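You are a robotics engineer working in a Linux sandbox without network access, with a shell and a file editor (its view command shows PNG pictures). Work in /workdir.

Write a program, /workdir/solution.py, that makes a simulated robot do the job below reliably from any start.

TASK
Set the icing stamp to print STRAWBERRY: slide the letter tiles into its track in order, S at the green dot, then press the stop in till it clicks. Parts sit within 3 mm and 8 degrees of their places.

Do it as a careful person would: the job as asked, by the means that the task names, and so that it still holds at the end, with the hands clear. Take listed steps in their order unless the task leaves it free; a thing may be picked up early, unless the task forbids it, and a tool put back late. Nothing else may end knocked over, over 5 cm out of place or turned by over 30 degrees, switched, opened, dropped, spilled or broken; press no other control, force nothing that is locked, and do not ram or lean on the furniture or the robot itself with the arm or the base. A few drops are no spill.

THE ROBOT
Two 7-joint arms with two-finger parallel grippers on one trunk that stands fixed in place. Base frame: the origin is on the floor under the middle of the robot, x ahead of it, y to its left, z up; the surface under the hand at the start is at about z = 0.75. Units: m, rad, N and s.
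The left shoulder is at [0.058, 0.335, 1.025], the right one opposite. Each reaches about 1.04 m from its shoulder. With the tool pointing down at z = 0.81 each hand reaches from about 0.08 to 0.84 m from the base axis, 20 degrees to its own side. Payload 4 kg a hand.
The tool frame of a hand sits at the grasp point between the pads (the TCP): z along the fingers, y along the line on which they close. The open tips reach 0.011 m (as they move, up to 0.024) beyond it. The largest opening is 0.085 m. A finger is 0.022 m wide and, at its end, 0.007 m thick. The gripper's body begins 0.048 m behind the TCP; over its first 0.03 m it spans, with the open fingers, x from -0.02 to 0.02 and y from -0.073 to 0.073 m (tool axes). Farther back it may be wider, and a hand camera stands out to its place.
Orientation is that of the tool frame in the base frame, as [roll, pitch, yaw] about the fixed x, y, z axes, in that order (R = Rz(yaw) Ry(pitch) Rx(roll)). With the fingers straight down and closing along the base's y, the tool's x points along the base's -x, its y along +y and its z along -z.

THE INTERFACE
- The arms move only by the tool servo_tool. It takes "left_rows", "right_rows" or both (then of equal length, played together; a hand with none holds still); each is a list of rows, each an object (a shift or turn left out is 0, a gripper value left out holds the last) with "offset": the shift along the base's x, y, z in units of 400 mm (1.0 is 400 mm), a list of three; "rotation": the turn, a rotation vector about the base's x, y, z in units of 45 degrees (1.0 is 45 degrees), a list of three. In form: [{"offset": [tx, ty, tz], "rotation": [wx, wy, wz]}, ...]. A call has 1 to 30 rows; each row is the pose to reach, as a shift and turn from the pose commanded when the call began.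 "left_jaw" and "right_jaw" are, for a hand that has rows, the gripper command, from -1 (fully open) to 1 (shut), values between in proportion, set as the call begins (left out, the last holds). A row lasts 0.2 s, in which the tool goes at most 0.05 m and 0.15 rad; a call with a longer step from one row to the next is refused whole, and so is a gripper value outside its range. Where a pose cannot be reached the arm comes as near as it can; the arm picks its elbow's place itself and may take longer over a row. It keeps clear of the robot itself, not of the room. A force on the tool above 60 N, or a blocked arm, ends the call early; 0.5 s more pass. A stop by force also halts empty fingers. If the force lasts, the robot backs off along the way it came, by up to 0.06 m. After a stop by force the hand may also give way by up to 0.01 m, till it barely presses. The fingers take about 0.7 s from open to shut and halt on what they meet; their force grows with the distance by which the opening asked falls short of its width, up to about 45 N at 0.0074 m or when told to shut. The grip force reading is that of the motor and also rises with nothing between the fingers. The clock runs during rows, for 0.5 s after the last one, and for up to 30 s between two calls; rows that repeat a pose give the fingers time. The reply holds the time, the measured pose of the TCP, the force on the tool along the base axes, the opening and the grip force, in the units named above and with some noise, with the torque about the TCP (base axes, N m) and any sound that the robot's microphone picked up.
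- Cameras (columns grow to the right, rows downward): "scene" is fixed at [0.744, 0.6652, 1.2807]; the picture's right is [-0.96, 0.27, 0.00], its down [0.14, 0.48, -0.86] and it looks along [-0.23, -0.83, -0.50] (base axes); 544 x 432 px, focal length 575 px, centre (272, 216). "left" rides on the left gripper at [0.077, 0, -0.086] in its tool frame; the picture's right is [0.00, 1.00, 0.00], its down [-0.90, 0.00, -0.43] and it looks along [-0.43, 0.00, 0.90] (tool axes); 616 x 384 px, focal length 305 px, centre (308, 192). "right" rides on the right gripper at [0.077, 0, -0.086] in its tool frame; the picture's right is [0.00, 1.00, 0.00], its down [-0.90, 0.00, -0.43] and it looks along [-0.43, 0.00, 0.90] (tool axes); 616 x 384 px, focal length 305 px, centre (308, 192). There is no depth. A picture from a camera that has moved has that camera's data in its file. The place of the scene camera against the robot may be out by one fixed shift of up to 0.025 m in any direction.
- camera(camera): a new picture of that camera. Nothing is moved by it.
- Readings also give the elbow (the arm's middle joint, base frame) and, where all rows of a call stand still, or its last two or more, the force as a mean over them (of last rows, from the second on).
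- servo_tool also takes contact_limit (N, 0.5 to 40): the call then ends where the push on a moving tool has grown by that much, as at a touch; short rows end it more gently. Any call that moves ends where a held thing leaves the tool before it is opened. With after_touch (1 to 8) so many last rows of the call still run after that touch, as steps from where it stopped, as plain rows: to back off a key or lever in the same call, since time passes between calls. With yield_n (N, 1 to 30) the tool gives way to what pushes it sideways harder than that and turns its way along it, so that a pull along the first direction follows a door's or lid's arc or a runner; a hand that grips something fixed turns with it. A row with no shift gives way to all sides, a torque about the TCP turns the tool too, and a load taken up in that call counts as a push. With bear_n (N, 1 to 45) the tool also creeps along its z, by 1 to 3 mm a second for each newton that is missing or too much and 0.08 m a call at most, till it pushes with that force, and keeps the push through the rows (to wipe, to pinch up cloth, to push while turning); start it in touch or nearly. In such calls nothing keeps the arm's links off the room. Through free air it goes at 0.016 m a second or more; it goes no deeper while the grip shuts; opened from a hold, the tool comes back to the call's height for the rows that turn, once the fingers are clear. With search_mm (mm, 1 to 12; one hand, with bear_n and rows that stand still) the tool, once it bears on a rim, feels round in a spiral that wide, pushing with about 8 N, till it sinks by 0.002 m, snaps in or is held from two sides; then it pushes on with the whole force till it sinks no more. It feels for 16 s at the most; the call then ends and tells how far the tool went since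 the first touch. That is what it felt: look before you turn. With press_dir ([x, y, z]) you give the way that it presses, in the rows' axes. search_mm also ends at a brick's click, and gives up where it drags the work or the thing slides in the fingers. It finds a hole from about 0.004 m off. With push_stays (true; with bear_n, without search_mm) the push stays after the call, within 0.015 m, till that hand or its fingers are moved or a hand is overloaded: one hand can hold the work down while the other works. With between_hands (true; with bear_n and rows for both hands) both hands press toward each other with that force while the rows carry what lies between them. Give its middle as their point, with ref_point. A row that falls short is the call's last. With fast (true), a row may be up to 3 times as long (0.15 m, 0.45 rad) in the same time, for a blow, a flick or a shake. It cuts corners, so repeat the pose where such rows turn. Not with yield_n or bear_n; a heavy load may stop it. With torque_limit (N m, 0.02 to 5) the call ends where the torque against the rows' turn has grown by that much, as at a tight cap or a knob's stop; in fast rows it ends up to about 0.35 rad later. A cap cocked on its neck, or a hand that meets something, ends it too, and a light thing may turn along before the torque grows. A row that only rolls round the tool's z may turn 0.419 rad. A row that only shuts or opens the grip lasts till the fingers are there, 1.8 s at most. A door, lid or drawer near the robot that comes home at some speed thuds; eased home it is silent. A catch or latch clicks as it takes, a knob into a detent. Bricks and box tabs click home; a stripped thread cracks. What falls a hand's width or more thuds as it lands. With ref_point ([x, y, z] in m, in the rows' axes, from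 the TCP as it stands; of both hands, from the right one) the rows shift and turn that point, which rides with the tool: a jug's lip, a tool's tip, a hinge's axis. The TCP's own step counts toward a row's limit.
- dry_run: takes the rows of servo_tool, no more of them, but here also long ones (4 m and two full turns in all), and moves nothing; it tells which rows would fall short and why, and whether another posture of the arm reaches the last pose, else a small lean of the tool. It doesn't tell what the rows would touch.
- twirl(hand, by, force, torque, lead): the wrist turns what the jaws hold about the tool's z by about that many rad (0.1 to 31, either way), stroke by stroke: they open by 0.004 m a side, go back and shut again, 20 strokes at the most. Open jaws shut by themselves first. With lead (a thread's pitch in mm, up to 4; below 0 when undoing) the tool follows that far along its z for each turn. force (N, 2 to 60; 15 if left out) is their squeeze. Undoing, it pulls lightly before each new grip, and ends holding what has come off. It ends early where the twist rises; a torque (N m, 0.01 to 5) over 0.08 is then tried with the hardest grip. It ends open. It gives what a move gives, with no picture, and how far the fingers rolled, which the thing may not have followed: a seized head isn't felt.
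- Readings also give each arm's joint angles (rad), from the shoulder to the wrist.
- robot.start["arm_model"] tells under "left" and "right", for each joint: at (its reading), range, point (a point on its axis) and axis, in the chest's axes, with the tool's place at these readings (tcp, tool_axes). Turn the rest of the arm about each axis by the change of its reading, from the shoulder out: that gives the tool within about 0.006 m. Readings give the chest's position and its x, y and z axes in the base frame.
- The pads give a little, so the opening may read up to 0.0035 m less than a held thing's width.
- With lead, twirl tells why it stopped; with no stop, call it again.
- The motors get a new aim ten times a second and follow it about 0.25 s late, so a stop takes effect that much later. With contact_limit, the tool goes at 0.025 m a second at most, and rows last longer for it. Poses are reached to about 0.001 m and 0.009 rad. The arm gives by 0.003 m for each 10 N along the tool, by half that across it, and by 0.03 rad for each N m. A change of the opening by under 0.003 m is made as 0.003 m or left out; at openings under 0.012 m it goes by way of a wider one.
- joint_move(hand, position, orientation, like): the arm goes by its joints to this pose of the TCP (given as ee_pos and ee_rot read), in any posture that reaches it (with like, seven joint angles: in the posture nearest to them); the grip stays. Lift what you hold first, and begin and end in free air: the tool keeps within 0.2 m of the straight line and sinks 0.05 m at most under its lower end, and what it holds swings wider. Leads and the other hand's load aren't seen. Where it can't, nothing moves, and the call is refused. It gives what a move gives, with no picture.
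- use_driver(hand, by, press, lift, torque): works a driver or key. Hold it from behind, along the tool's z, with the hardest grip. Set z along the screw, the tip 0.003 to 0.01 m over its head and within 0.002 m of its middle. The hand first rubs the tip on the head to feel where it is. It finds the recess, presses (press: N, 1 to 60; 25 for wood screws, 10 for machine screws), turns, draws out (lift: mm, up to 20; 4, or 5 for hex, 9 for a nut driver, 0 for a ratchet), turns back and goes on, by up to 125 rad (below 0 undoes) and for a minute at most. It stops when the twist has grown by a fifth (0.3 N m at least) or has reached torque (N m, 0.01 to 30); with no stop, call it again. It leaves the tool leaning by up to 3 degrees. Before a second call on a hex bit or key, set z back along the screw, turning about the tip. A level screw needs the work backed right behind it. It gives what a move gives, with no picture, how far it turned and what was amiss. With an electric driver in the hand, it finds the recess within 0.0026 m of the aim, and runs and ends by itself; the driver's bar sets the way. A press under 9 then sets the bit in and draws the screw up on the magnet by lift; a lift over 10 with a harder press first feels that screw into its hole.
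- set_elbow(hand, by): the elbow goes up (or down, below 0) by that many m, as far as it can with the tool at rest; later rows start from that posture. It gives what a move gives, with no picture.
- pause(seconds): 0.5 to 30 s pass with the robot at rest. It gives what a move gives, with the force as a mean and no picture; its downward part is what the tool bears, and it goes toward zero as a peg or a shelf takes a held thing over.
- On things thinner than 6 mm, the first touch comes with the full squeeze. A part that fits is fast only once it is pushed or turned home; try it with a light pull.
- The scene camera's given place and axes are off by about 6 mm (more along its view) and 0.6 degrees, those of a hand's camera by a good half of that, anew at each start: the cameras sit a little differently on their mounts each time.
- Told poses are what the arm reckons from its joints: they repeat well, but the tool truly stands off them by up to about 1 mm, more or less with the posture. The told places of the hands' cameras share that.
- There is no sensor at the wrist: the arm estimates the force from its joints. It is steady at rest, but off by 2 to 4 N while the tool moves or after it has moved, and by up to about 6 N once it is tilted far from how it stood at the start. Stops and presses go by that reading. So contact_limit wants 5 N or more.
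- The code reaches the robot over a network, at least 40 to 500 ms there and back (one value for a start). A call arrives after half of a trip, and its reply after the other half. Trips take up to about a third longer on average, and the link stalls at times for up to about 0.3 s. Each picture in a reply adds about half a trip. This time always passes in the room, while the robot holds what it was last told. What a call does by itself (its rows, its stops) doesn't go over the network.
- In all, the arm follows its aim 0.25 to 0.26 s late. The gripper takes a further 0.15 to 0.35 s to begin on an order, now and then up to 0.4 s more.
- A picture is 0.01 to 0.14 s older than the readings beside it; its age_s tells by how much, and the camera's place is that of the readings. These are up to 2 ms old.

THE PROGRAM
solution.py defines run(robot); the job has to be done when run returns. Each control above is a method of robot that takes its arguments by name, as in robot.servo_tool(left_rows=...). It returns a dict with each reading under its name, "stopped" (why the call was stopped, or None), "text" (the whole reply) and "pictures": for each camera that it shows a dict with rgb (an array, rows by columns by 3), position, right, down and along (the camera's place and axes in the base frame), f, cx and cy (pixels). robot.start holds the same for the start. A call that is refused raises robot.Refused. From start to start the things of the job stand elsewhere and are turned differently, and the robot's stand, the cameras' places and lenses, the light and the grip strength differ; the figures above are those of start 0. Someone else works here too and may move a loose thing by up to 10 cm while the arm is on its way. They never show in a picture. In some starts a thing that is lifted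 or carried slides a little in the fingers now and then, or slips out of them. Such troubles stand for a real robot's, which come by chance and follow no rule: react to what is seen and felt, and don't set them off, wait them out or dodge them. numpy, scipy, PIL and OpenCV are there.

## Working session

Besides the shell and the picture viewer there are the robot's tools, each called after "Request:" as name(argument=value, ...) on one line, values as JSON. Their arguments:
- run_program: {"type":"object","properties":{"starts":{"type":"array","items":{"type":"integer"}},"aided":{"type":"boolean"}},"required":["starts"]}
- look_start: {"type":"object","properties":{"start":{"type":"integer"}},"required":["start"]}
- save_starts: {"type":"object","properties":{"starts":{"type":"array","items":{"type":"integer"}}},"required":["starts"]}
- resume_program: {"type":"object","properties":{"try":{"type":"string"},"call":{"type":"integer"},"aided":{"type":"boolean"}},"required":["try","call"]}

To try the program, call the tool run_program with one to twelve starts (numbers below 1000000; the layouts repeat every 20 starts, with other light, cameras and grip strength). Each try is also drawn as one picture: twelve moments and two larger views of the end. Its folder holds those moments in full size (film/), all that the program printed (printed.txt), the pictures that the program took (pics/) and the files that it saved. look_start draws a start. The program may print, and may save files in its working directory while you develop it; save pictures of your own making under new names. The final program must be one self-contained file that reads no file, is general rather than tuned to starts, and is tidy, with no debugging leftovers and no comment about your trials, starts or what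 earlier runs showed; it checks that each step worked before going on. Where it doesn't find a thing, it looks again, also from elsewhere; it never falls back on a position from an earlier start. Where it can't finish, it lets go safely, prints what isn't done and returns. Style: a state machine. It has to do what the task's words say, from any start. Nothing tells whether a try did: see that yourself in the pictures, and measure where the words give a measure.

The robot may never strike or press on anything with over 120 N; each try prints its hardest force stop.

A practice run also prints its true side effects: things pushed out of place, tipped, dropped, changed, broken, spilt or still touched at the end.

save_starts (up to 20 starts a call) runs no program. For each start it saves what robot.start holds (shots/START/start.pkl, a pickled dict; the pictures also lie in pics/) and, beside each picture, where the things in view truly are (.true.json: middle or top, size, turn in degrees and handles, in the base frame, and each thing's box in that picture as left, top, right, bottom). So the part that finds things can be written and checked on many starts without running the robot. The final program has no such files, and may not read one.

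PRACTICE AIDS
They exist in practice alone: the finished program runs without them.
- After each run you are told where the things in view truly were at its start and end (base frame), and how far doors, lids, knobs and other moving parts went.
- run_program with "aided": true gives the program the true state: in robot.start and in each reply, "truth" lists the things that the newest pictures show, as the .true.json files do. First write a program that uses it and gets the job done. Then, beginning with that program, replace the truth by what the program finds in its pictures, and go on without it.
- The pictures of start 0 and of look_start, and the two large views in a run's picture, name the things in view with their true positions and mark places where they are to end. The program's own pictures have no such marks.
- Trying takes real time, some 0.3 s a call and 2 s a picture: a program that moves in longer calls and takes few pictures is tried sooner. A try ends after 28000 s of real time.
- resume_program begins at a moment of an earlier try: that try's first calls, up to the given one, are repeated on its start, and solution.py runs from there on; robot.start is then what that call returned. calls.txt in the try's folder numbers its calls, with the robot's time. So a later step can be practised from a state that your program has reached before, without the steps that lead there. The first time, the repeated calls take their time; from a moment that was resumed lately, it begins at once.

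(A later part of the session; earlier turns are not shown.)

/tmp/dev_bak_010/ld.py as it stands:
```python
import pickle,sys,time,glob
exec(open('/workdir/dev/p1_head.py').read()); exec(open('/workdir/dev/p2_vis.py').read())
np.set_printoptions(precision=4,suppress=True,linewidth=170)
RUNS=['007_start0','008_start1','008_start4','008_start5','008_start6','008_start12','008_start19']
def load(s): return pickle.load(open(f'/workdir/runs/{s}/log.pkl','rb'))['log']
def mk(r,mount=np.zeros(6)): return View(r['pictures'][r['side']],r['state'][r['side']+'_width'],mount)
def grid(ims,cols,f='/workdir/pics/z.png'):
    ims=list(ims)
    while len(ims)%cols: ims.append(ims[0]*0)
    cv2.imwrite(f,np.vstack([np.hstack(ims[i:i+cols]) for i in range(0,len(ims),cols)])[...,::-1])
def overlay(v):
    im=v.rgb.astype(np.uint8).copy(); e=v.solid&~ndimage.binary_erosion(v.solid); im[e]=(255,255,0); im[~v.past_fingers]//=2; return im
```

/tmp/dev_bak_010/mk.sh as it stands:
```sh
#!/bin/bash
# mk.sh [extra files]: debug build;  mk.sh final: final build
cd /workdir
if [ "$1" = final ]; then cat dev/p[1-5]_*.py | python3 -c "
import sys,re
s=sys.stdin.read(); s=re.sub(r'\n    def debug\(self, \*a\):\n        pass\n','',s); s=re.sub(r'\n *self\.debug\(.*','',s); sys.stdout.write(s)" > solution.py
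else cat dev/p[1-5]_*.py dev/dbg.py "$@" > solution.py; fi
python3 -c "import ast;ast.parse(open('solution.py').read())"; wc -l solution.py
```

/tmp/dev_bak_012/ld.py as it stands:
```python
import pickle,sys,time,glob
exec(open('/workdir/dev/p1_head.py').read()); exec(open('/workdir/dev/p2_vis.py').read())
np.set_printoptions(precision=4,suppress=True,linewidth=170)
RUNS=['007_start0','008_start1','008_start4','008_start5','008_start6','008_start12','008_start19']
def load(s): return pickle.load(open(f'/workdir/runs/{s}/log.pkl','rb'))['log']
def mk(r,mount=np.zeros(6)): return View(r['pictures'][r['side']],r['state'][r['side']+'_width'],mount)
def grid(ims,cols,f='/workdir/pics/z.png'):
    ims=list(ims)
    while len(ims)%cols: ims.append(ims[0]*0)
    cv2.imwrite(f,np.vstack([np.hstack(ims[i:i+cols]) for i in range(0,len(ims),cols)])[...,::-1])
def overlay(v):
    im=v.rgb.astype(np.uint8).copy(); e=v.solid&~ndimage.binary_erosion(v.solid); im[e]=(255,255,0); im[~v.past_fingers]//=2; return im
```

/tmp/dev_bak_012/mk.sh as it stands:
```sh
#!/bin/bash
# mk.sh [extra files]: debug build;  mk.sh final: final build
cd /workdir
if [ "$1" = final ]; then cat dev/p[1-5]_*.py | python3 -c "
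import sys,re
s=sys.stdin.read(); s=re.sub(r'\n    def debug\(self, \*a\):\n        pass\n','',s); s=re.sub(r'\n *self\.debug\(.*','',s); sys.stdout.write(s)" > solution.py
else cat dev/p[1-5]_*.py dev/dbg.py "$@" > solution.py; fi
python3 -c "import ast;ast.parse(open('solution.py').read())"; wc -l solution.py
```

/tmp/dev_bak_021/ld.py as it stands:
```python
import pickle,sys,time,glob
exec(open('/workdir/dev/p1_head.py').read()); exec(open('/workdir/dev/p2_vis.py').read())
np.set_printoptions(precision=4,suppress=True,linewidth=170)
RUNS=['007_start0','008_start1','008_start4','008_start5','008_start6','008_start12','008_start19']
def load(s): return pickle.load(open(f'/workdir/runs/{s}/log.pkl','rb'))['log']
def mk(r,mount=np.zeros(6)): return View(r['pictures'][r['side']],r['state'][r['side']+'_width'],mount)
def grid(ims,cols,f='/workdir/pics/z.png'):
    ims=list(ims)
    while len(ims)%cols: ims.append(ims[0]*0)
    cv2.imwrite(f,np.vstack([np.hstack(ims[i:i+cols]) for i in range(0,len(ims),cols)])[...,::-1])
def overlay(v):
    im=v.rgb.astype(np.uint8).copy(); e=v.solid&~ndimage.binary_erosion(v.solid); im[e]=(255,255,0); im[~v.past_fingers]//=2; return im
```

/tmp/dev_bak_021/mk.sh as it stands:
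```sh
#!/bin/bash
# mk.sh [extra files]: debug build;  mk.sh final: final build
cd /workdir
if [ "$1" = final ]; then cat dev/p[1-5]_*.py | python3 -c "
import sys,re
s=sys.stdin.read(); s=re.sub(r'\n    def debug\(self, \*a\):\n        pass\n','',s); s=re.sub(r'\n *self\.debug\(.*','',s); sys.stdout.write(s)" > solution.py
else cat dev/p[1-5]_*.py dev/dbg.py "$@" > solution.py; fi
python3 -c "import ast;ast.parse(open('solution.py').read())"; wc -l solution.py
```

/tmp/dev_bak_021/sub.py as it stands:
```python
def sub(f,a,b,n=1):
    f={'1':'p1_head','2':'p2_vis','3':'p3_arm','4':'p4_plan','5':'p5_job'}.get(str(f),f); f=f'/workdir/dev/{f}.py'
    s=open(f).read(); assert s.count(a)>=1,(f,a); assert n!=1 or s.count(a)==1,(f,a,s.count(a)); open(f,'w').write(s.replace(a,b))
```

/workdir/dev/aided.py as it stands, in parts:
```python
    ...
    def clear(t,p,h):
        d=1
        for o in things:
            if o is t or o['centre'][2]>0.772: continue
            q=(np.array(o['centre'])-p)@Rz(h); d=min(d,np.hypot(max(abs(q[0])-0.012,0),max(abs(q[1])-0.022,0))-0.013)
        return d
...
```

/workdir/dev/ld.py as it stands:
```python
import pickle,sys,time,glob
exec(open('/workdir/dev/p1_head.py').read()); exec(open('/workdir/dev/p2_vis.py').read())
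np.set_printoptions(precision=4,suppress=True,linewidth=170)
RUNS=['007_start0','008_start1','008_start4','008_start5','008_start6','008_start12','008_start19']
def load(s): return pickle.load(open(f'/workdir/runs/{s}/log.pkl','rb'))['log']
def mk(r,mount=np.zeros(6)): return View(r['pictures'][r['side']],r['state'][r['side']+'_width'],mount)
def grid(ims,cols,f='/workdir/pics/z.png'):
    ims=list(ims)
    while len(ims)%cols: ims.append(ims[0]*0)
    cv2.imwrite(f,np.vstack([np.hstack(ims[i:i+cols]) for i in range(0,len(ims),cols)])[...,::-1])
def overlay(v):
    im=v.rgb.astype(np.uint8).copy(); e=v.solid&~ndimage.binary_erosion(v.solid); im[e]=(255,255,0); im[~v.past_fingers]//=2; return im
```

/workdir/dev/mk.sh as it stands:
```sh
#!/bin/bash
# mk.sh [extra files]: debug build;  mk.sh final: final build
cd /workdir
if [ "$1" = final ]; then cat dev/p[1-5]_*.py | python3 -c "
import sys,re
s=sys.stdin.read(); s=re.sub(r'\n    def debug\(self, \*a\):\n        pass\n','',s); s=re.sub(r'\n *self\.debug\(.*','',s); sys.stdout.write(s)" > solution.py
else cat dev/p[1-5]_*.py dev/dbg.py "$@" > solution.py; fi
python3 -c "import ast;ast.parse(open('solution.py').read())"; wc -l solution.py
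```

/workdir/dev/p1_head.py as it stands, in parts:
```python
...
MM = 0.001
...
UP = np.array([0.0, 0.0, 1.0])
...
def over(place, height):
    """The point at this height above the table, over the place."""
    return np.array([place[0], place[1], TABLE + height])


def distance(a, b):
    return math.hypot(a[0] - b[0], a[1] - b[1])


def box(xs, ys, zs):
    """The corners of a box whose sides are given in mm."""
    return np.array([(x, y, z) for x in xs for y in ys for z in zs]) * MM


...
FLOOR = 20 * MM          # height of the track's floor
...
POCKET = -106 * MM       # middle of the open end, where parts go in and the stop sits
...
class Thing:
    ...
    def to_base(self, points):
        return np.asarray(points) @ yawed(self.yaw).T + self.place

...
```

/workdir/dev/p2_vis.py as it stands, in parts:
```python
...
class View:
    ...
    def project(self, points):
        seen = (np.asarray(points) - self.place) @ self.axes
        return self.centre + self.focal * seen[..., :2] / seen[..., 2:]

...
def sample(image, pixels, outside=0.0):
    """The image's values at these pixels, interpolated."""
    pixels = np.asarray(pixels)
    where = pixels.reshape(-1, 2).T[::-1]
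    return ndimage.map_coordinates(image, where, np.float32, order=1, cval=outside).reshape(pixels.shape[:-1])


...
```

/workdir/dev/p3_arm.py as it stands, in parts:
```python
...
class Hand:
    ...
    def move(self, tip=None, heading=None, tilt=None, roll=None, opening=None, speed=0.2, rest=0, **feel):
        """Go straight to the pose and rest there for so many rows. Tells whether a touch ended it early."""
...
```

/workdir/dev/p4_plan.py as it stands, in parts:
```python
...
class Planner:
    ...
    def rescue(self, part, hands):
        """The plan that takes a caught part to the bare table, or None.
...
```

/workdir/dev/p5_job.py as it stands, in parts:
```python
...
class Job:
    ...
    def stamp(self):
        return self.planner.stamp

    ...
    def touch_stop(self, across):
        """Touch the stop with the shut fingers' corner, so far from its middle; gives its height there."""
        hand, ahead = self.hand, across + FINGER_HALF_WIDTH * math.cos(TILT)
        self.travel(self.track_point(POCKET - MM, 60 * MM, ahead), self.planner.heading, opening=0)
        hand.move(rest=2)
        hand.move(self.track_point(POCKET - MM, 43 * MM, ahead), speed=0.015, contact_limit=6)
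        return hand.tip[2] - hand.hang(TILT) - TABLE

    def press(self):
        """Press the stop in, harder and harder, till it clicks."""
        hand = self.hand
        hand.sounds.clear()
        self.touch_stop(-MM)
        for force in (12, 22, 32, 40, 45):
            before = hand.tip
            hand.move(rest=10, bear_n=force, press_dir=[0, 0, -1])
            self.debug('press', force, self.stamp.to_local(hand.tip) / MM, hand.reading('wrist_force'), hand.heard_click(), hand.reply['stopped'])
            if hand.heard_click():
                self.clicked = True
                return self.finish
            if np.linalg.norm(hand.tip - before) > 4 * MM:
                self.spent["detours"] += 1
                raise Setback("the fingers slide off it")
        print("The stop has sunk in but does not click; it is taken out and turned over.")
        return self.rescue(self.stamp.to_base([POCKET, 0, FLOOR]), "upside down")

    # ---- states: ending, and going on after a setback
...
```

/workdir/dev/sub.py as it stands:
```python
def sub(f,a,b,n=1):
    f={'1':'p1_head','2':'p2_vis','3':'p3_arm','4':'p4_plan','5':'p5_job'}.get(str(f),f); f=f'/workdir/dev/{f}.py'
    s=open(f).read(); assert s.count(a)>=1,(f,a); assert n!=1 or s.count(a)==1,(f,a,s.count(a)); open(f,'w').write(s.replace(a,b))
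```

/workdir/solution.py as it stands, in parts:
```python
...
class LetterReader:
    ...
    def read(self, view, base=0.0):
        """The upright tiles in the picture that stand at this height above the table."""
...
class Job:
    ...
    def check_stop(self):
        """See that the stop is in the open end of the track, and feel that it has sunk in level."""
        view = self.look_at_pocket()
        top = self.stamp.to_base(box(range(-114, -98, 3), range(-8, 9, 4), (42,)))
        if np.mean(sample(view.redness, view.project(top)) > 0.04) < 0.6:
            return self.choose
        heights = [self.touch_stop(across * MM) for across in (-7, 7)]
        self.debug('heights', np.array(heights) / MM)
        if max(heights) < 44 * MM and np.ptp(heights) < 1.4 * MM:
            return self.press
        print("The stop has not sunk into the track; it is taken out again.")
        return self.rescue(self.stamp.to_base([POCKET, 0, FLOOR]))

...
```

```bash
cd /workdir; awk '$2>602 && $2<617' runs/025_start45/calls.txt; python3 - <<'E'
import pickle,numpy as np
np.set_printoptions(precision=2,suppress=True,linewidth=200)
d=pickle.load(open('/workdir/runs/025_start45/log.pkl','rb'))
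for m in d['moves']:
    if 604<m['t']<624: print(m['t'],m['poses'][-1][0]*1e3,m['tip']*1e3,m['opt'],np.array(m['j1']), m['poses'][-1][1][:,2])
E
cat > dev/e1.py <<'E'
import numpy as np
from scipy.spatial.transform import Rotation
np.set_printoptions(precision=1,suppress=True,linewidth=200)
BACK=20
def run(robot):
    S='right'
    def show(tag,r):
        A=Rotation.from_euler('xyz',r[S+'_ee_rot']).as_matrix()
        print(tag,(np.array(r[S+'_ee_pos'])+0.0235*A[:,2])*1e3,np.degrees(r[S+'_ee_rot']),r[S+'_wrist_force'],r['stopped'],[l for l in r['text'].splitlines() if 'heard' in l.lower() or 'press' in l.lower() or 'push' in l.lower()])
        return A
    A=show('start',robot.start)
    h=A[:,2]*[1,1,0]; h/=np.linalg.norm(h)
    d=-np.sin(np.radians(BACK))*h+[0,0,-np.cos(np.radians(BACK))]
    for f in (12,22,28,32,35,38,41,45):
        r=robot.servo_tool(**{S+'_rows':[{'offset':[0,0,0]}]*10},bear_n=f,press_dir=d.tolist()); show(f,r)
        if 'click' in r['text']: break
    show('after',robot.pause(seconds=0.5))
E
cp dev/e1.py solution.py
```

```text
403 602.7 s servo_tool
404 603.5 s servo_tool
405 604.3 s servo_tool
406 605.1 s servo_tool
407 606.3 s servo_tool
408 608.1 s servo_tool
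409 610.9 s servo_tool
410 613.7 s servo_tool
411 616.5 s servo_tool
604.3 [793.89 -56.23 808.52] [793.91 -55.64 808.98] {} [ 0.34  1.13 -0.41  0.83  0.81  0.99 -1.08] [ 0.43 -0.1  -0.9 ]
605.1 [786.14 -54.46 810.  ] [786.31 -54.97 810.08] {'right_jaw': 1.0} [ 0.35  1.11 -0.4   0.87  0.81  0.98 -1.1 ] [ 0.43 -0.1  -0.9 ]
606.3 [786.18 -54.56 810.02] [786.3  -54.78 810.28] {} [ 0.35  1.11 -0.4   0.86  0.81  0.98 -1.1 ] [ 0.43 -0.1  -0.9 ]
608.1 [786.14 -54.46 793.  ] [786.56 -54.45 795.4 ] {'contact_limit': 6} [ 0.35  1.13 -0.39  0.88  0.81  0.95 -1.12] [ 0.43 -0.1  -0.9 ]
610.9 [786.14 -54.46 793.  ] [787.02 -54.28 795.21] {'bear_n': 12, 'press_dir': [0, 0, -1]} [ 0.35  1.12 -0.39  0.89  0.81  0.94 -1.12] [ 0.43 -0.1  -0.9 ]
613.7 [787.02 -54.28 795.21] [788.33 -54.26 794.96] {'bear_n': 22, 'press_dir': [0, 0, -1]} [ 0.35  1.12 -0.38  0.89  0.81  0.93 -1.13] [ 0.43 -0.1  -0.9 ]
616.5 [788.33 -54.26 794.96] [789.8  -54.1  794.84] {'bear_n': 32, 'press_dir': [0, 0, -1]} [ 0.35  1.12 -0.38  0.89  0.82  0.92 -1.13] [ 0.44 -0.1  -0.9 ]
619.4 [789.8  -54.1  794.84] [790.82 -53.54 794.9 ] {'bear_n': 40, 'press_dir': [0, 0, -1]} [ 0.35  1.12 -0.37  0.89  0.82  0.91 -1.13] [ 0.44 -0.09 -0.89]
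622.6 [790.82 -53.54 794.9 ] [792.64 -52.39 795.66] {'bear_n': 45, 'press_dir': [0, 0, -1]} [ 0.36  1.12 -0.36  0.9   0.81  0.9  -1.14] [ 0.45 -0.1  -0.89]
623.5 [792.64 -52.39 808.08] [792.32 -52.67 805.45] {} [ 0.35  1.1  -0.36  0.89  0.8   0.92 -1.13] [ 0.45 -0.09 -0.89]
```

Request:
resume_program(try="025_start45", call=408, aided=true)

```text
start 45: the program ran to its end; ended at 633 s after 9 calls; force stops 0; side effects: st stop is still touched; picture: runs/026_start45/film.png
truly, at the start (base frame, m): icing stamp middle [0.765, -0.027, 0.767], turned 77.0 degrees; letter s tile middle [0.665, -0.029, 0.762], turned -76.0 degrees; letter t tile middle [0.539, 0.0, 0.762], turned 136.0 degrees; letter r tile middle [0.58, -0.125, 0.762], turned -99.0 degrees; letter a tile middle [0.617, 0.085, 0.762], turned 146.0 degrees; letter w tile middle [0.595, -0.064, 0.762], turned -68.0 degrees; letter b tile middle [0.57, 0.148, 0.762], turned -11.0 degrees; letter e tile middle [0.662, -0.078, 0.762], turned -111.0 degrees; letter r tile middle [0.545, -0.07, 0.762], turned -92.0 degrees; letter r tile middle [0.67, 0.046, 0.762], turned -88.0 degrees; letter y tile middle [0.53, -0.141, 0.762], turned -16.0 degrees; end stop middle [0.541, -0.231, 0.76], turned 28.0 degrees; icing scraper middle [0.658, 0.2, 0.756], turned -82.0 degrees; strawberry middle [0.691, 0.457, 0.767], turned 172.0 degrees; strawberry middle [0.66, 0.502, 0.77], turned -80.0 degrees; strawberry puree jug middle [0.835, 0.365, 0.8], turned -30.0 degrees
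truly, at the end (base frame, m): icing stamp middle [0.804, 0.054, 0.767], turned 76.0 degrees; letter s tile middle [0.828, 0.15, 0.782], turned 76.0 degrees; letter t tile middle [0.823, 0.13, 0.782], turned 76.0 degrees; letter r tile middle [0.79, -0.005, 0.782], turned 76.0 degrees; letter a tile middle [0.813, 0.092, 0.782], turned 76.0 degrees; letter w tile middle [0.809, 0.072, 0.782], turned 76.0 degrees; letter b tile middle [0.804, 0.053, 0.782], turned 76.0 degrees; letter e tile middle [0.799, 0.034, 0.782], turned 76.0 degrees; letter r tile middle [0.818, 0.111, 0.782], turned 76.0 degrees; letter r tile middle [0.795, 0.014, 0.782], turned 76.0 degrees; letter y tile middle [0.785, -0.024, 0.782], turned 76.0 degrees; end stop middle [0.779, -0.049, 0.781], turned 76.0 degrees; icing spatula middle [0.859, -0.195, 0.764], turned 2.0 degrees; front carrier clip middle [0.861, 0.11, 0.82], turned to 166.0 degrees (shut 0.0, open 168.0); iced cake middle [0.991, -0.003, 0.868]; cake carrier base middle [1.0, 0.0, 0.823], turned -90.0 degrees
truly, parts that move: front carrier clip turns from 0 (shut) to 168 (open) degrees: 166 at the start, 166 to 166 on the way, 166 at the end; turntable platter turns from 0 (shut) to 360 (open) degrees: 0 at the start, 0 to 0 on the way, 0 at the end
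start [786.7 -54.5 795.4] [179.9 -26.1 -13.5] [-0.8, 0.0, 3.2] None []
12 [786.5 -54.4 795.4] [-179.4  -26.6  -13.9] [-0.5, -1.9, 12.6] None []
22 [786.3 -54.2 795.2] [-179.1  -27.3  -14.1] [-0.9, -4.0, 23.4] None []
28 [786.2 -54.  795.1] [-178.9  -27.7  -14.2] [-1.4, -5.2, 29.4] None []
32 [786.8 -54.  794.8] [-179.   -28.   -14.3] [-2.3, -0.4, 2.8] stopped in row 10 (right hand): the arm was blocked; the commanded pose is now the measured one ['heard: snap']
35 [786.7 -53.8 795.1] [-178.1  -30.4  -14.9] [-2.1, -1.4, 4.0] stopped in row 10 (right hand): the arm was blocked; the commanded pose is now the measured one []
38 [786.3 -53.6 795.6] [-177.2  -33.1  -15.7] [-2.4, -1.0, 3.9] stopped in row 10 (right hand): the arm was blocked; the commanded pose is now the measured one []
41 [786.5 -53.4 795.9] [-175.9  -36.   -16.6] [-2.8, -1.6, 4.2] stopped in row 10 (right hand): the arm was blocked; the commanded pose is now the measured one []
45 [785.8 -53.3 796.7] [-174.4  -39.2  -17.9] [-3.2, -1.4, 3.5] stopped in row 10 (right hand): the arm was blocked; the commanded pose is now the measured one []
after [785.9 -53.2 796.7] [-174.3  -39.1  -18. ] [-3.2, -1.3, 3.7] None []
```

```bash
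cd /workdir; python3 - <<'E'
s=open('dev/e1.py').read()
s=s.replace("S='right'","S='right' if robot.start['right_ee_pos'][2]<robot.start['left_ee_pos'][2] else 'left'")
s=s.replace("h=A[:,2]*[1,1,0]","h=(np.array(robot.start[S+'_ee_pos'])-(0.058,0.335 if S=='left' else -0.335,0))*[1,1,0]").replace('BACK=20','BACK=18').replace("'click' in","'snap' in").replace("(12,22,28,32,35,38,41,45)","(12,22,26,29,32,35,38,41,45)")
open('dev/e1.py','w').write(s)
E
cp dev/e1.py solution.py; for s in 44 49; do t=$(grep " press 12" runs/025_start$s/trace.txt | awk '{print $1}'); grep -B1 " $t s" runs/025_start$s/calls.txt; done
```

```text
321 451.0 s servo_tool
322 453.7 s servo_tool
365 506.2 s servo_tool
366 508.9 s servo_tool
```

Request:
resume_program(try="025_start45", call=408, aided=true)

```text
start 45: the program ran to its end; ended at 622 s after 6 calls; force stops 0; side effects: st stop is still touched; picture: runs/027_start45/film.png
truly, at the start (base frame, m): icing stamp middle [0.765, -0.027, 0.767], turned 77.0 degrees; letter s tile middle [0.665, -0.029, 0.762], turned -76.0 degrees; letter t tile middle [0.539, 0.0, 0.762], turned 136.0 degrees; letter r tile middle [0.58, -0.125, 0.762], turned -99.0 degrees; letter a tile middle [0.617, 0.085, 0.762], turned 146.0 degrees; letter w tile middle [0.595, -0.064, 0.762], turned -68.0 degrees; letter b tile middle [0.57, 0.148, 0.762], turned -11.0 degrees; letter e tile middle [0.662, -0.078, 0.762], turned -111.0 degrees; letter r tile middle [0.545, -0.07, 0.762], turned -92.0 degrees; letter r tile middle [0.67, 0.046, 0.762], turned -88.0 degrees; letter y tile middle [0.53, -0.141, 0.762], turned -16.0 degrees; end stop middle [0.541, -0.231, 0.76], turned 28.0 degrees; icing scraper middle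 [0.658, 0.2, 0.756], turned -82.0 degrees; strawberry middle [0.691, 0.457, 0.767], turned 172.0 degrees; strawberry middle [0.66, 0.502, 0.77], turned -80.0 degrees; strawberry puree jug middle [0.835, 0.365, 0.8], turned -30.0 degrees
truly, at the end (base frame, m): icing stamp middle [0.803, 0.052, 0.767], turned 76.0 degrees; letter s tile middle [0.827, 0.148, 0.782], turned 76.0 degrees; letter t tile middle [0.822, 0.129, 0.782], turned 76.0 degrees; letter r tile middle [0.789, -0.007, 0.782], turned 76.0 degrees; letter a tile middle [0.813, 0.09, 0.782], turned 76.0 degrees; letter w tile middle [0.808, 0.071, 0.782], turned 76.0 degrees; letter b tile middle [0.803, 0.051, 0.782], turned 76.0 degrees; letter e tile middle [0.799, 0.032, 0.782], turned 76.0 degrees; letter r tile middle [0.818, 0.109, 0.782], turned 76.0 degrees; letter r tile middle [0.794, 0.013, 0.782], turned 76.0 degrees; letter y tile middle [0.784, -0.026, 0.782], turned 76.0 degrees; end stop middle [0.778, -0.051, 0.78], turned 76.0 degrees; icing spatula middle [0.859, -0.195, 0.764], turned 2.0 degrees; front carrier clip middle [0.861, 0.11, 0.82], turned to 166.0 degrees (shut 0.0, open 168.0); iced cake middle [0.991, -0.003, 0.868]; cake carrier base middle [1.0, 0.0, 0.823], turned -90.0 degrees
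truly, parts that move: front carrier clip turns from 0 (shut) to 168 (open) degrees: 166 at the start, 166 to 166 on the way, 166 at the end
start [786.7 -54.5 795.4] [179.9 -26.1 -13.5] [-0.8, 0.0, 3.2] None []
12 [786.5 -54.4 795.3] [-179.2  -26.5  -13.9] [-1.3, -0.9, 12.7] None []
22 [786.3 -54.7 795.2] [-178.7  -27.2  -14.1] [-0.3, -0.4, 23.2] None []
26 [786.3 -54.7 795.1] [-178.5  -27.5  -14.3] [-1.0, -1.4, 27.8] None []
29 [786.2 -55.2 794.6] [-178.4  -27.7  -14.3] [-0.8, -1.4, 31.5] None []
32 [786.2 -54.8 794.1] [-178.3  -27.9  -14.4] [0.4, -1.1, 34.1] None ['heard: snap']
after [786.2 -54.8 794.1] [-178.3  -27.9  -14.4] [0.4, -1.0, 34.1] None []
```

Request:
resume_program(try="025_start44", call=321, aided=true)

```text
start 44: the program ran to its end; ended at 457 s after 3 calls; force stops 0; side effects: st stop is still touched; picture: runs/028_start44/film.png
truly, at the start (base frame, m): icing stamp middle [0.818, 0.077, 0.767], turned -89.0 degrees; letter s tile middle [0.636, 0.142, 0.762], turned 178.0 degrees; letter t tile middle [0.55, 0.165, 0.762], turned -116.0 degrees; letter r tile middle [0.706, 0.087, 0.762], turned 55.0 degrees; letter a tile middle [0.752, 0.223, 0.762], turned -102.0 degrees; letter w tile middle [0.702, -0.025, 0.762], turned -62.0 degrees; letter b tile middle [0.546, 0.216, 0.762], turned 168.0 degrees; letter e tile middle [0.634, 0.067, 0.762], turned -88.0 degrees; letter r tile middle [0.539, 0.073, 0.762], turned -70.0 degrees; letter r tile middle [0.699, 0.167, 0.762], turned -58.0 degrees; letter y tile middle [0.615, 0.015, 0.762], turned 71.0 degrees; end stop middle [0.575, -0.107, 0.76], turned 39.0 degrees; icing scraper middle [0.657, 0.3, 0.756], turned -82.0 degrees; strawberry middle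 [0.691, 0.557, 0.767], turned 172.0 degrees; strawberry middle [0.66, 0.602, 0.77], turned -80.0 degrees
truly, at the end (base frame, m): icing stamp middle [0.817, 0.077, 0.767], turned -89.0 degrees; letter s tile middle [0.819, -0.022, 0.782], turned -86.0 degrees; letter t tile middle [0.819, -0.002, 0.782], turned -86.0 degrees; letter r tile middle [0.816, 0.137, 0.782], turned -86.0 degrees; letter a tile middle [0.818, 0.038, 0.782], turned -86.0 degrees; letter w tile middle [0.818, 0.058, 0.782], turned -86.0 degrees; letter b tile middle [0.817, 0.078, 0.782], turned -86.0 degrees; letter e tile middle [0.817, 0.098, 0.782], turned -86.0 degrees; letter r tile middle [0.817, 0.118, 0.782], turned -86.0 degrees; letter r tile middle [0.819, 0.018, 0.782], turned -86.0 degrees; letter y tile middle [0.816, 0.157, 0.782], turned -86.0 degrees; end stop middle [0.815, 0.182, 0.781], turned 92.0 degrees; front carrier clip middle [0.862, 0.211, 0.82], turned to 166.6 degrees (shut 0.0, open 168.0); icing scraper middle [0.657, 0.3, 0.756], turned -82.0 degrees; cake carrier base middle [1.0, 0.1, 0.823], turned -90.0 degrees; iced cake middle [0.991, 0.097, 0.868]
truly, parts that move: front carrier clip turns from 0 (shut) to 168 (open) degrees: 166 at the start, 166 to 166.6 on the way, 166.6 at the end; turntable platter turns from 0 (shut) to 360 (open) degrees: 0 at the start, -0.4 to 0 on the way, -0.4 at the end
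start [825.4 185.  797. ] [-179.9  -26.2    1. ] [-2.2, 0.9, 5.6] None []
12 [825.2 185.  796.8] [180.  -26.9   1. ] [-1.3, 1.0, 12.7] None []
22 [825.1 185.1 796. ] [179.8 -27.8   1.1] [-2.6, 1.5, 24.0] None ['heard: snap']
after [825.1 185.1 796. ] [179.8 -27.8   1.1] [-2.6, 1.4, 24.0] None []
```

Request:
resume_program(try="025_start49", call=365, aided=true)

```text
start 49: the program ran to its end; ended at 512 s after 3 calls; force stops 0; side effects: st stop is still touched; picture: runs/029_start49/film.png
truly, at the start (base frame, m): icing stamp middle [0.732, 0.131, 0.767], turned -104.0 degrees; letter s tile middle [0.641, 0.115, 0.762], turned -83.0 degrees; letter t tile middle [0.532, 0.267, 0.762], turned 153.0 degrees; letter r tile middle [0.598, -0.026, 0.762], turned 133.0 degrees; letter a tile middle [0.592, 0.214, 0.762], turned -90.0 degrees; letter w tile middle [0.535, 0.057, 0.762], turned -87.0 degrees; letter b tile middle [0.639, 0.22, 0.762], turned 158.0 degrees; letter e tile middle [0.57, 0.125, 0.762], turned -88.0 degrees; letter r tile middle [0.611, 0.032, 0.762], turned 87.0 degrees; letter r tile middle [0.599, 0.168, 0.762], turned -71.0 degrees; letter y tile middle [0.648, -0.03, 0.762], turned 90.0 degrees; end stop middle [0.532, -0.056, 0.76], turned -178.0 degrees; icing scraper middle [0.658, 0.35, 0.756], turned -82.0 degrees
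truly, at the end (base frame, m): icing stamp middle [0.732, 0.131, 0.767], turned -103.0 degrees; letter s tile middle [0.709, 0.035, 0.782], turned -101.0 degrees; letter t tile middle [0.713, 0.054, 0.782], turned -101.0 degrees; letter r tile middle [0.746, 0.19, 0.782], turned -101.0 degrees; letter a tile middle [0.723, 0.093, 0.782], turned -101.0 degrees; letter w tile middle [0.727, 0.113, 0.782], turned -101.0 degrees; letter b tile middle [0.732, 0.132, 0.782], turned -101.0 degrees; letter e tile middle [0.736, 0.151, 0.782], turned -101.0 degrees; letter r tile middle [0.718, 0.074, 0.782], turned -101.0 degrees; letter r tile middle [0.741, 0.171, 0.782], turned -101.0 degrees; letter y tile middle [0.75, 0.209, 0.782], turned -101.0 degrees; end stop middle [0.756, 0.233, 0.78], turned 167.0 degrees; front carrier clip middle [0.861, 0.26, 0.82], turned to 166.0 degrees (shut 0.0, open 168.0); icing scraper middle [0.658, 0.35, 0.756], turned -82.0 degrees; iced cake middle [0.991, 0.147, 0.868]; cake carrier base middle [1.0, 0.15, 0.823], turned -90.0 degrees
truly, parts that move: front carrier clip turns from 0 (shut) to 168 (open) degrees: 166 at the start, 166 to 166 on the way, 166 at the end; turntable platter turns from 0 (shut) to 360 (open) degrees: 0 at the start, 0 to 0 on the way, 0 at the end
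start [766.7 232.  797.7] [-179.8  -26.1  -13.5] [3.1, -1.5, 0.4] stopped in row 6 (left hand): the force on the tool changed by as much as was asked; the commanded pose now lies on the row's line, as far along as the tool got []
12 [765.9 232.1 797.3] [-179.9  -26.3  -13.4] [1.6, -1.0, 11.9] None []
22 [766.2 232.3 796.3] [-179.7  -27.2  -13.5] [1.9, -0.1, 22.6] None ['heard: snap']
after [766.2 232.3 796.3] [-179.7  -27.2  -13.5] [1.9, -0.1, 22.5] None []
```

```bash
cd /workdir; python3 - <<'E'
exec(open('/workdir/dev/sub.py').read())
sub(5,'''        """Press the stop in, harder and harder, till it clicks."""
        hand = self.hand
        hand.sounds.clear()
        self.touch_stop(-MM)
        for force in (12, 22, 32, 40, 45):
            before = hand.tip
            hand.move(rest=10, bear_n=force, press_dir=[0, 0, -1])
''','''        """Press the stop in, harder and harder, till it clicks.

        The arm gives way about its shoulder, so a push square to the line from there comes out straight down.
        """
        hand = self.hand
        hand.sounds.clear()
        self.touch_stop(-MM)
        line = hand.tip - hand.shoulder
        down = np.cross(line, np.cross(line, UP))
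        for force in (12, 22, 30, 38, 45):
            before = hand.tip
            hand.move(rest=10, bear_n=force, press_dir=(down / np.linalg.norm(down)).tolist())
''')
sub(5,'''        print("The stop has sunk in but does not click; it is taken out and turned over.")
        return self.rescue(self.stamp.to_base([POCKET, 0, FLOOR]), "upside down")
''','''        print("The stop has sunk in but does not click; it is taken out again.")
        may_have_fallen = self.spent["setbacks"] > 0
        return self.rescue(self.stamp.to_base([POCKET, 0, FLOOR]), "upside down" if may_have_fallen else "caught")
''')
E
dev/mk.sh; for s in 49 53; do grep -v " pic \|parked" runs/025_start$s/trace.txt | grep -B5 -A12 SETBACK | cut -c1-170; echo; done;  grep -v " pic \|parked" runs/025_start45/trace.txt | grep -B8 -A22 "SETBACK the stamp" | cut -c1-170
```

```text
1587 solution.py
 382.0   row [('B', ([-2.6,  0.1]), 3), ('E', ([-22.4,   0.2]), 3), ('R', ([-42.5,   0.3]), 3), ('R', ([-68.3,   0.6]), 1)]
 382.0 choose 
 382.0 inspect 
 384.7 grip Y upright [649.53 -31.05] yaw 90 left h -1.57 t 0.45 cost 0.6/4.1 -> [ 0.65 -0.02] h 0.53 c 0.4
 391.4   width 0.0 [649.33 -32.61 767.28]
 393.3 SETBACK the fingers did not close on it at [649.33 -32.61 767.28] [178.08 -43.93  17.28] j=[0.01, 1.215, -0.88, 1.08, 0.496, 0.892, 0.937] stopped=None
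 393.3 recover 
 393.3 check_row 
 397.3   row [('B', ([-2.4,  0.1]), 3), ('E', ([-22.2,   0.1]), 4), ('R', ([-42.3,   0.1]), 3), ('R', ([-68.1,   0.3]), 1)]
 398.8   row [('B', ([-2.9,  0. ]), 2), ('E', ([-22.7,   0. ]), 3), ('R', ([-42.8,   0.1]), 3), ('R', ([-68.5,   0.4]), 1)]
 398.8 choose 
 398.8 inspect 
 402.1 choose 
 402.1 search 
 405.8 choose 
 405.8 inspect 
 407.9 grip Y upright [583.3  -57.82] yaw 103 left h -1.35 t 0.45 cost 0.5/4.2 -> [ 0.6  -0.05] h 0.39 c 0.3
 415.1   width 18.0 [584.06 -59.83 767.98]

 120.1   row [('S', ([-69.8,   0.8]), -1)]
 120.1 choose 
 120.1 inspect 
 122.8 grip T upright [580.25 102.96] yaw 280 left h 0.17 t 0.45 cost 0.1/0.1
 129.8   width 0.0 [582.66 103.25 768.18]
 131.9 SETBACK the fingers did not close on it at [582.26 103.25 768.08] [  18.65 -203.7    18.08] j=[0.787, 0.761, 0.305, 1.838, 0.414, 0.253, -1.152] stopped=None
 131.9 recover 
 131.9 check_row 
 135.0   row [('S', ([-70.1,   0.6]), -1)]
 137.0   row [('S', ([-70.8,   0.5]), -1)]
 137.0 choose 
 137.0 inspect 
 139.8 choose 
 139.8 search 
 141.7 choose 
 141.7 inspect 
 143.8 grip T upright [658.12  86.15] yaw 272 left h 0.03 t 0.45 cost 0.2/0.2
 150.3   width 20.0 [660.    86.8  767.98]

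  74.6   width 18.0 [665.11 -26.63 767.4 ]
  74.6 put_down 
  85.5   down [677.1 -25.1 768.5] [676.91 -25.59 767.46] [-1.1, 0.1, 0.7] 18.0
  88.5 choose 
  88.5 inspect 
  91.7 grip S upright [677.29 -23.94] yaw 163 right h 1.28 t 0.45 cost 0.4/0.4
  97.3   width 20.1 [677.94 -22.3  768.06]
  97.3 insert_tile 
 103.5 SETBACK the stamp is not where it was at [ 697.14 -119.44  812.68] [-106.     45.57   62.68] j=[0.433, 0.824, -0.038, 1.431, 0.569, 0.6, -1.1] stopped=None
 103.5 recover 
 103.5 put_down 
 113.0   down [ 700.07 -124.84  768.28] [ 700.  -125.   768.1] [-0.7, 1.0, 0.4] 20.1
 115.9 check_row 
 120.8   row []
 122.4   row []
 122.4 choose 
 122.4 inspect 
 125.6 grip S upright [ 698.79 -124.03] yaw 110 right h 0.35 t 0.45 cost 0.1/0.1
 132.0   width 20.1 [ 700.15 -123.01  767.16]
 132.0 insert_tile 
 137.7   held 0.91 0.53 0.1 0.14 1.36
 141.0   lowered [-107.68   -1.63   37.91] [1.1, -0.6, 0.0]
 145.8   slid [-67.92  -3.88  38.01] [-0.6, -0.7, 0.3]
 146.6 check_row 
 149.2   row [('S', ([-69.2,  -0.3]), 0)]
 154.1   rides [-69.94 -69.41]
 154.1 choose 
 154.1 inspect 
 156.7 grip T upright [538.83   1.59] yaw 137 right h 0.82 t 0.45 cost 0.2/0.2
 164.7   width 20.1 [540.48   4.17 767.44]
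 164.7 insert_tile 
```

```bash
cd /workdir; python3 - <<'E'
exec(open('/workdir/dev/ld.py').read())
L=load('025_start44')
last=None
for i,r in enumerate(L):
    c=[t for t in r['truth'] if 'clip' in t['name'] or 'carrier' in t['name']]
    s=[(t['name'],t['centre'],t.get('size'),t.get('angle',t.get('joint'))) for t in c if 'front' in t['name']]
    if c and s and s!=last: print(i,r['tag'],r['state']['clock'],[{k:v for k,v in t.items() if k!='box'} for t in c if 'front' in t['name']]); last=s
print([{k:v for k,v in t.items() if k!='box'} for r in L for t in r['truth'] if 'carrier base' in t['name']][:1])
grid([L[i]['pictures'][L[i]['side']]['rgb'] for i in (1,-1,-2,-3)],2)
E
```

```text
0 survey 12.4 [{'name': 'front carrier clip', 'centre': [0.861, 0.21, 0.82], 'handles': [[0.86, 0.212, 0.806]], 'moves': 'turns', 'axis': [-0.62, -0.78, 0.0], 'pivot': [0.863, 0.209, 0.834], 'now': 166.0, 'shut_open': [0.0, 168.0]}]
58 finish 466.7 [{'name': 'front carrier clip', 'centre': [0.862, 0.211, 0.82], 'handles': [[0.861, 0.212, 0.806]], 'moves': 'turns', 'axis': [-0.63, -0.78, 0.0], 'pivot': [0.864, 0.209, 0.834], 'now': 166.6, 'shut_open': [0.0, 168.0]}]
[{'name': 'cake carrier base', 'centre': [1.0, 0.1, 0.823], 'size': [0.34, 0.34, 0.049], 'yaw': -90.0, 'tilt': 0, 'foot_top_z': [0.798, 0.847]}]
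```

View /workdir/runs/025_start44/film.png

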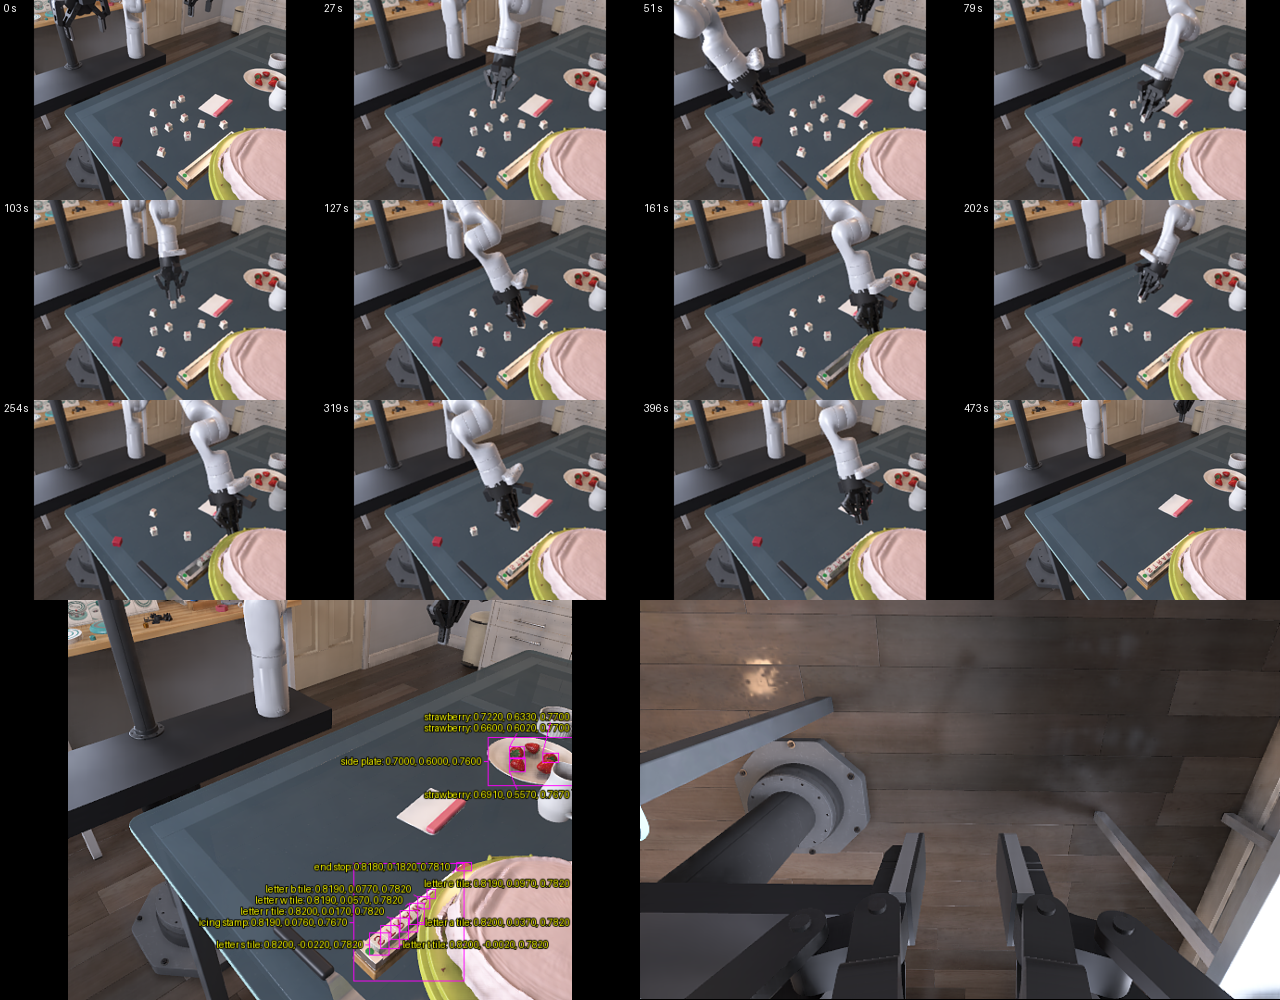

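```bash
cd /workdir; python3 - <<'E'
exec(open('/workdir/dev/sub.py').read())
sub(5,'for across in (-7, 7)]','for across in (-8, 4)]')
sub(5,'np.ptp(heights) < 1.4 * MM','np.ptp(heights) < 1.3 * MM')
E
dev/mk.sh final; awk 'length>120{print FILENAME": "FNR": "length": "$0}' solution.py; python3 - <<'E'
import ast,re,collections
s=open('/workdir/solution.py').read(); t=ast.parse(s)
names=collections.Counter(re.findall(r'[A-Za-z_]\w*',s))
defs=[n.name for n in ast.walk(t) if isinstance(n,(ast.FunctionDef,ast.ClassDef))]+[x.id for n in t.body if isinstance(n,ast.Assign) for tg in n.targets for x in ast.walk(tg) if isinstance(x,ast.Name)]
attrs={x.attr for x in ast.walk(t) if isinstance(x,ast.Attribute) and isinstance(x.ctx,ast.Store)}
loads={x.attr for x in ast.walk(t) if isinstance(x,ast.Attribute) and isinstance(x.ctx,ast.Load)}
print([d for d in defs if names[d]<2], attrs-loads)
for f in ast.walk(t):
    if isinstance(f,ast.FunctionDef):
        st={x.id for x in ast.walk(f) if isinstance(x,ast.Name) and isinstance(x.ctx,ast.Store)}|{a.arg for a in f.args.args}
        ld={x.id for x in ast.walk(f) if isinstance(x,ast.Name) and isinstance(x.ctx,ast.Load)}
        if st-ld-{'_','self'}: print(f.name,st-ld)
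E
```

```text
1521 solution.py
solution.py: 452: 121:     name = "stop" if sample(views[0].red, views[0].project(place + box((-4, 4), (-4, 4), (0,)))).mean() > 0.5 else "tile"
solution.py: 639: 121:         wrist_bend = math.acos(math.cos(forearm) * math.cos(tilt) + math.sin(forearm) * math.sin(tilt) * math.cos(twist))
solution.py: 642: 122:         if any(distance(tip, place) < 0.05 and math.hypot(heading - h, tilt - t) < 0.3 for place, h, t in self.unreached):
[] set()
```

```bash
cd /workdir; python3 - <<'E'
exec(open('/workdir/dev/sub.py').read())
sub(2,'''    name = "stop" if sample(views[0].red, views[0].project(place + box((-4, 4), (-4, 4), (0,)))).mean() > 0.5 else "tile"
''','''    middle = views[0].project(place + box((-4, 4), (-4, 4), (0,)))
    name = "stop" if sample(views[0].red, middle).mean() > 0.5 else "tile"
''')
sub(3,'''        wrist_bend = math.acos(math.cos(forearm) * math.cos(tilt) + math.sin(forearm) * math.sin(tilt) * math.cos(twist))
''','''        wrist_bend = math.acos(math.cos(forearm) * math.cos(tilt)
                               + math.sin(forearm) * math.sin(tilt) * math.cos(twist))
''')
sub(3,'''        if any(distance(tip, place) < 0.05 and math.hypot(heading - h, tilt - t) < 0.3 for place, h, t in self.unreached):
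''','''        if any(distance(tip, p) < 0.05 and math.hypot(heading - h, tilt - t) < 0.3 for p, h, t in self.unreached):
''')
E
dev/mk.sh
```

```text
1589 solution.py
```

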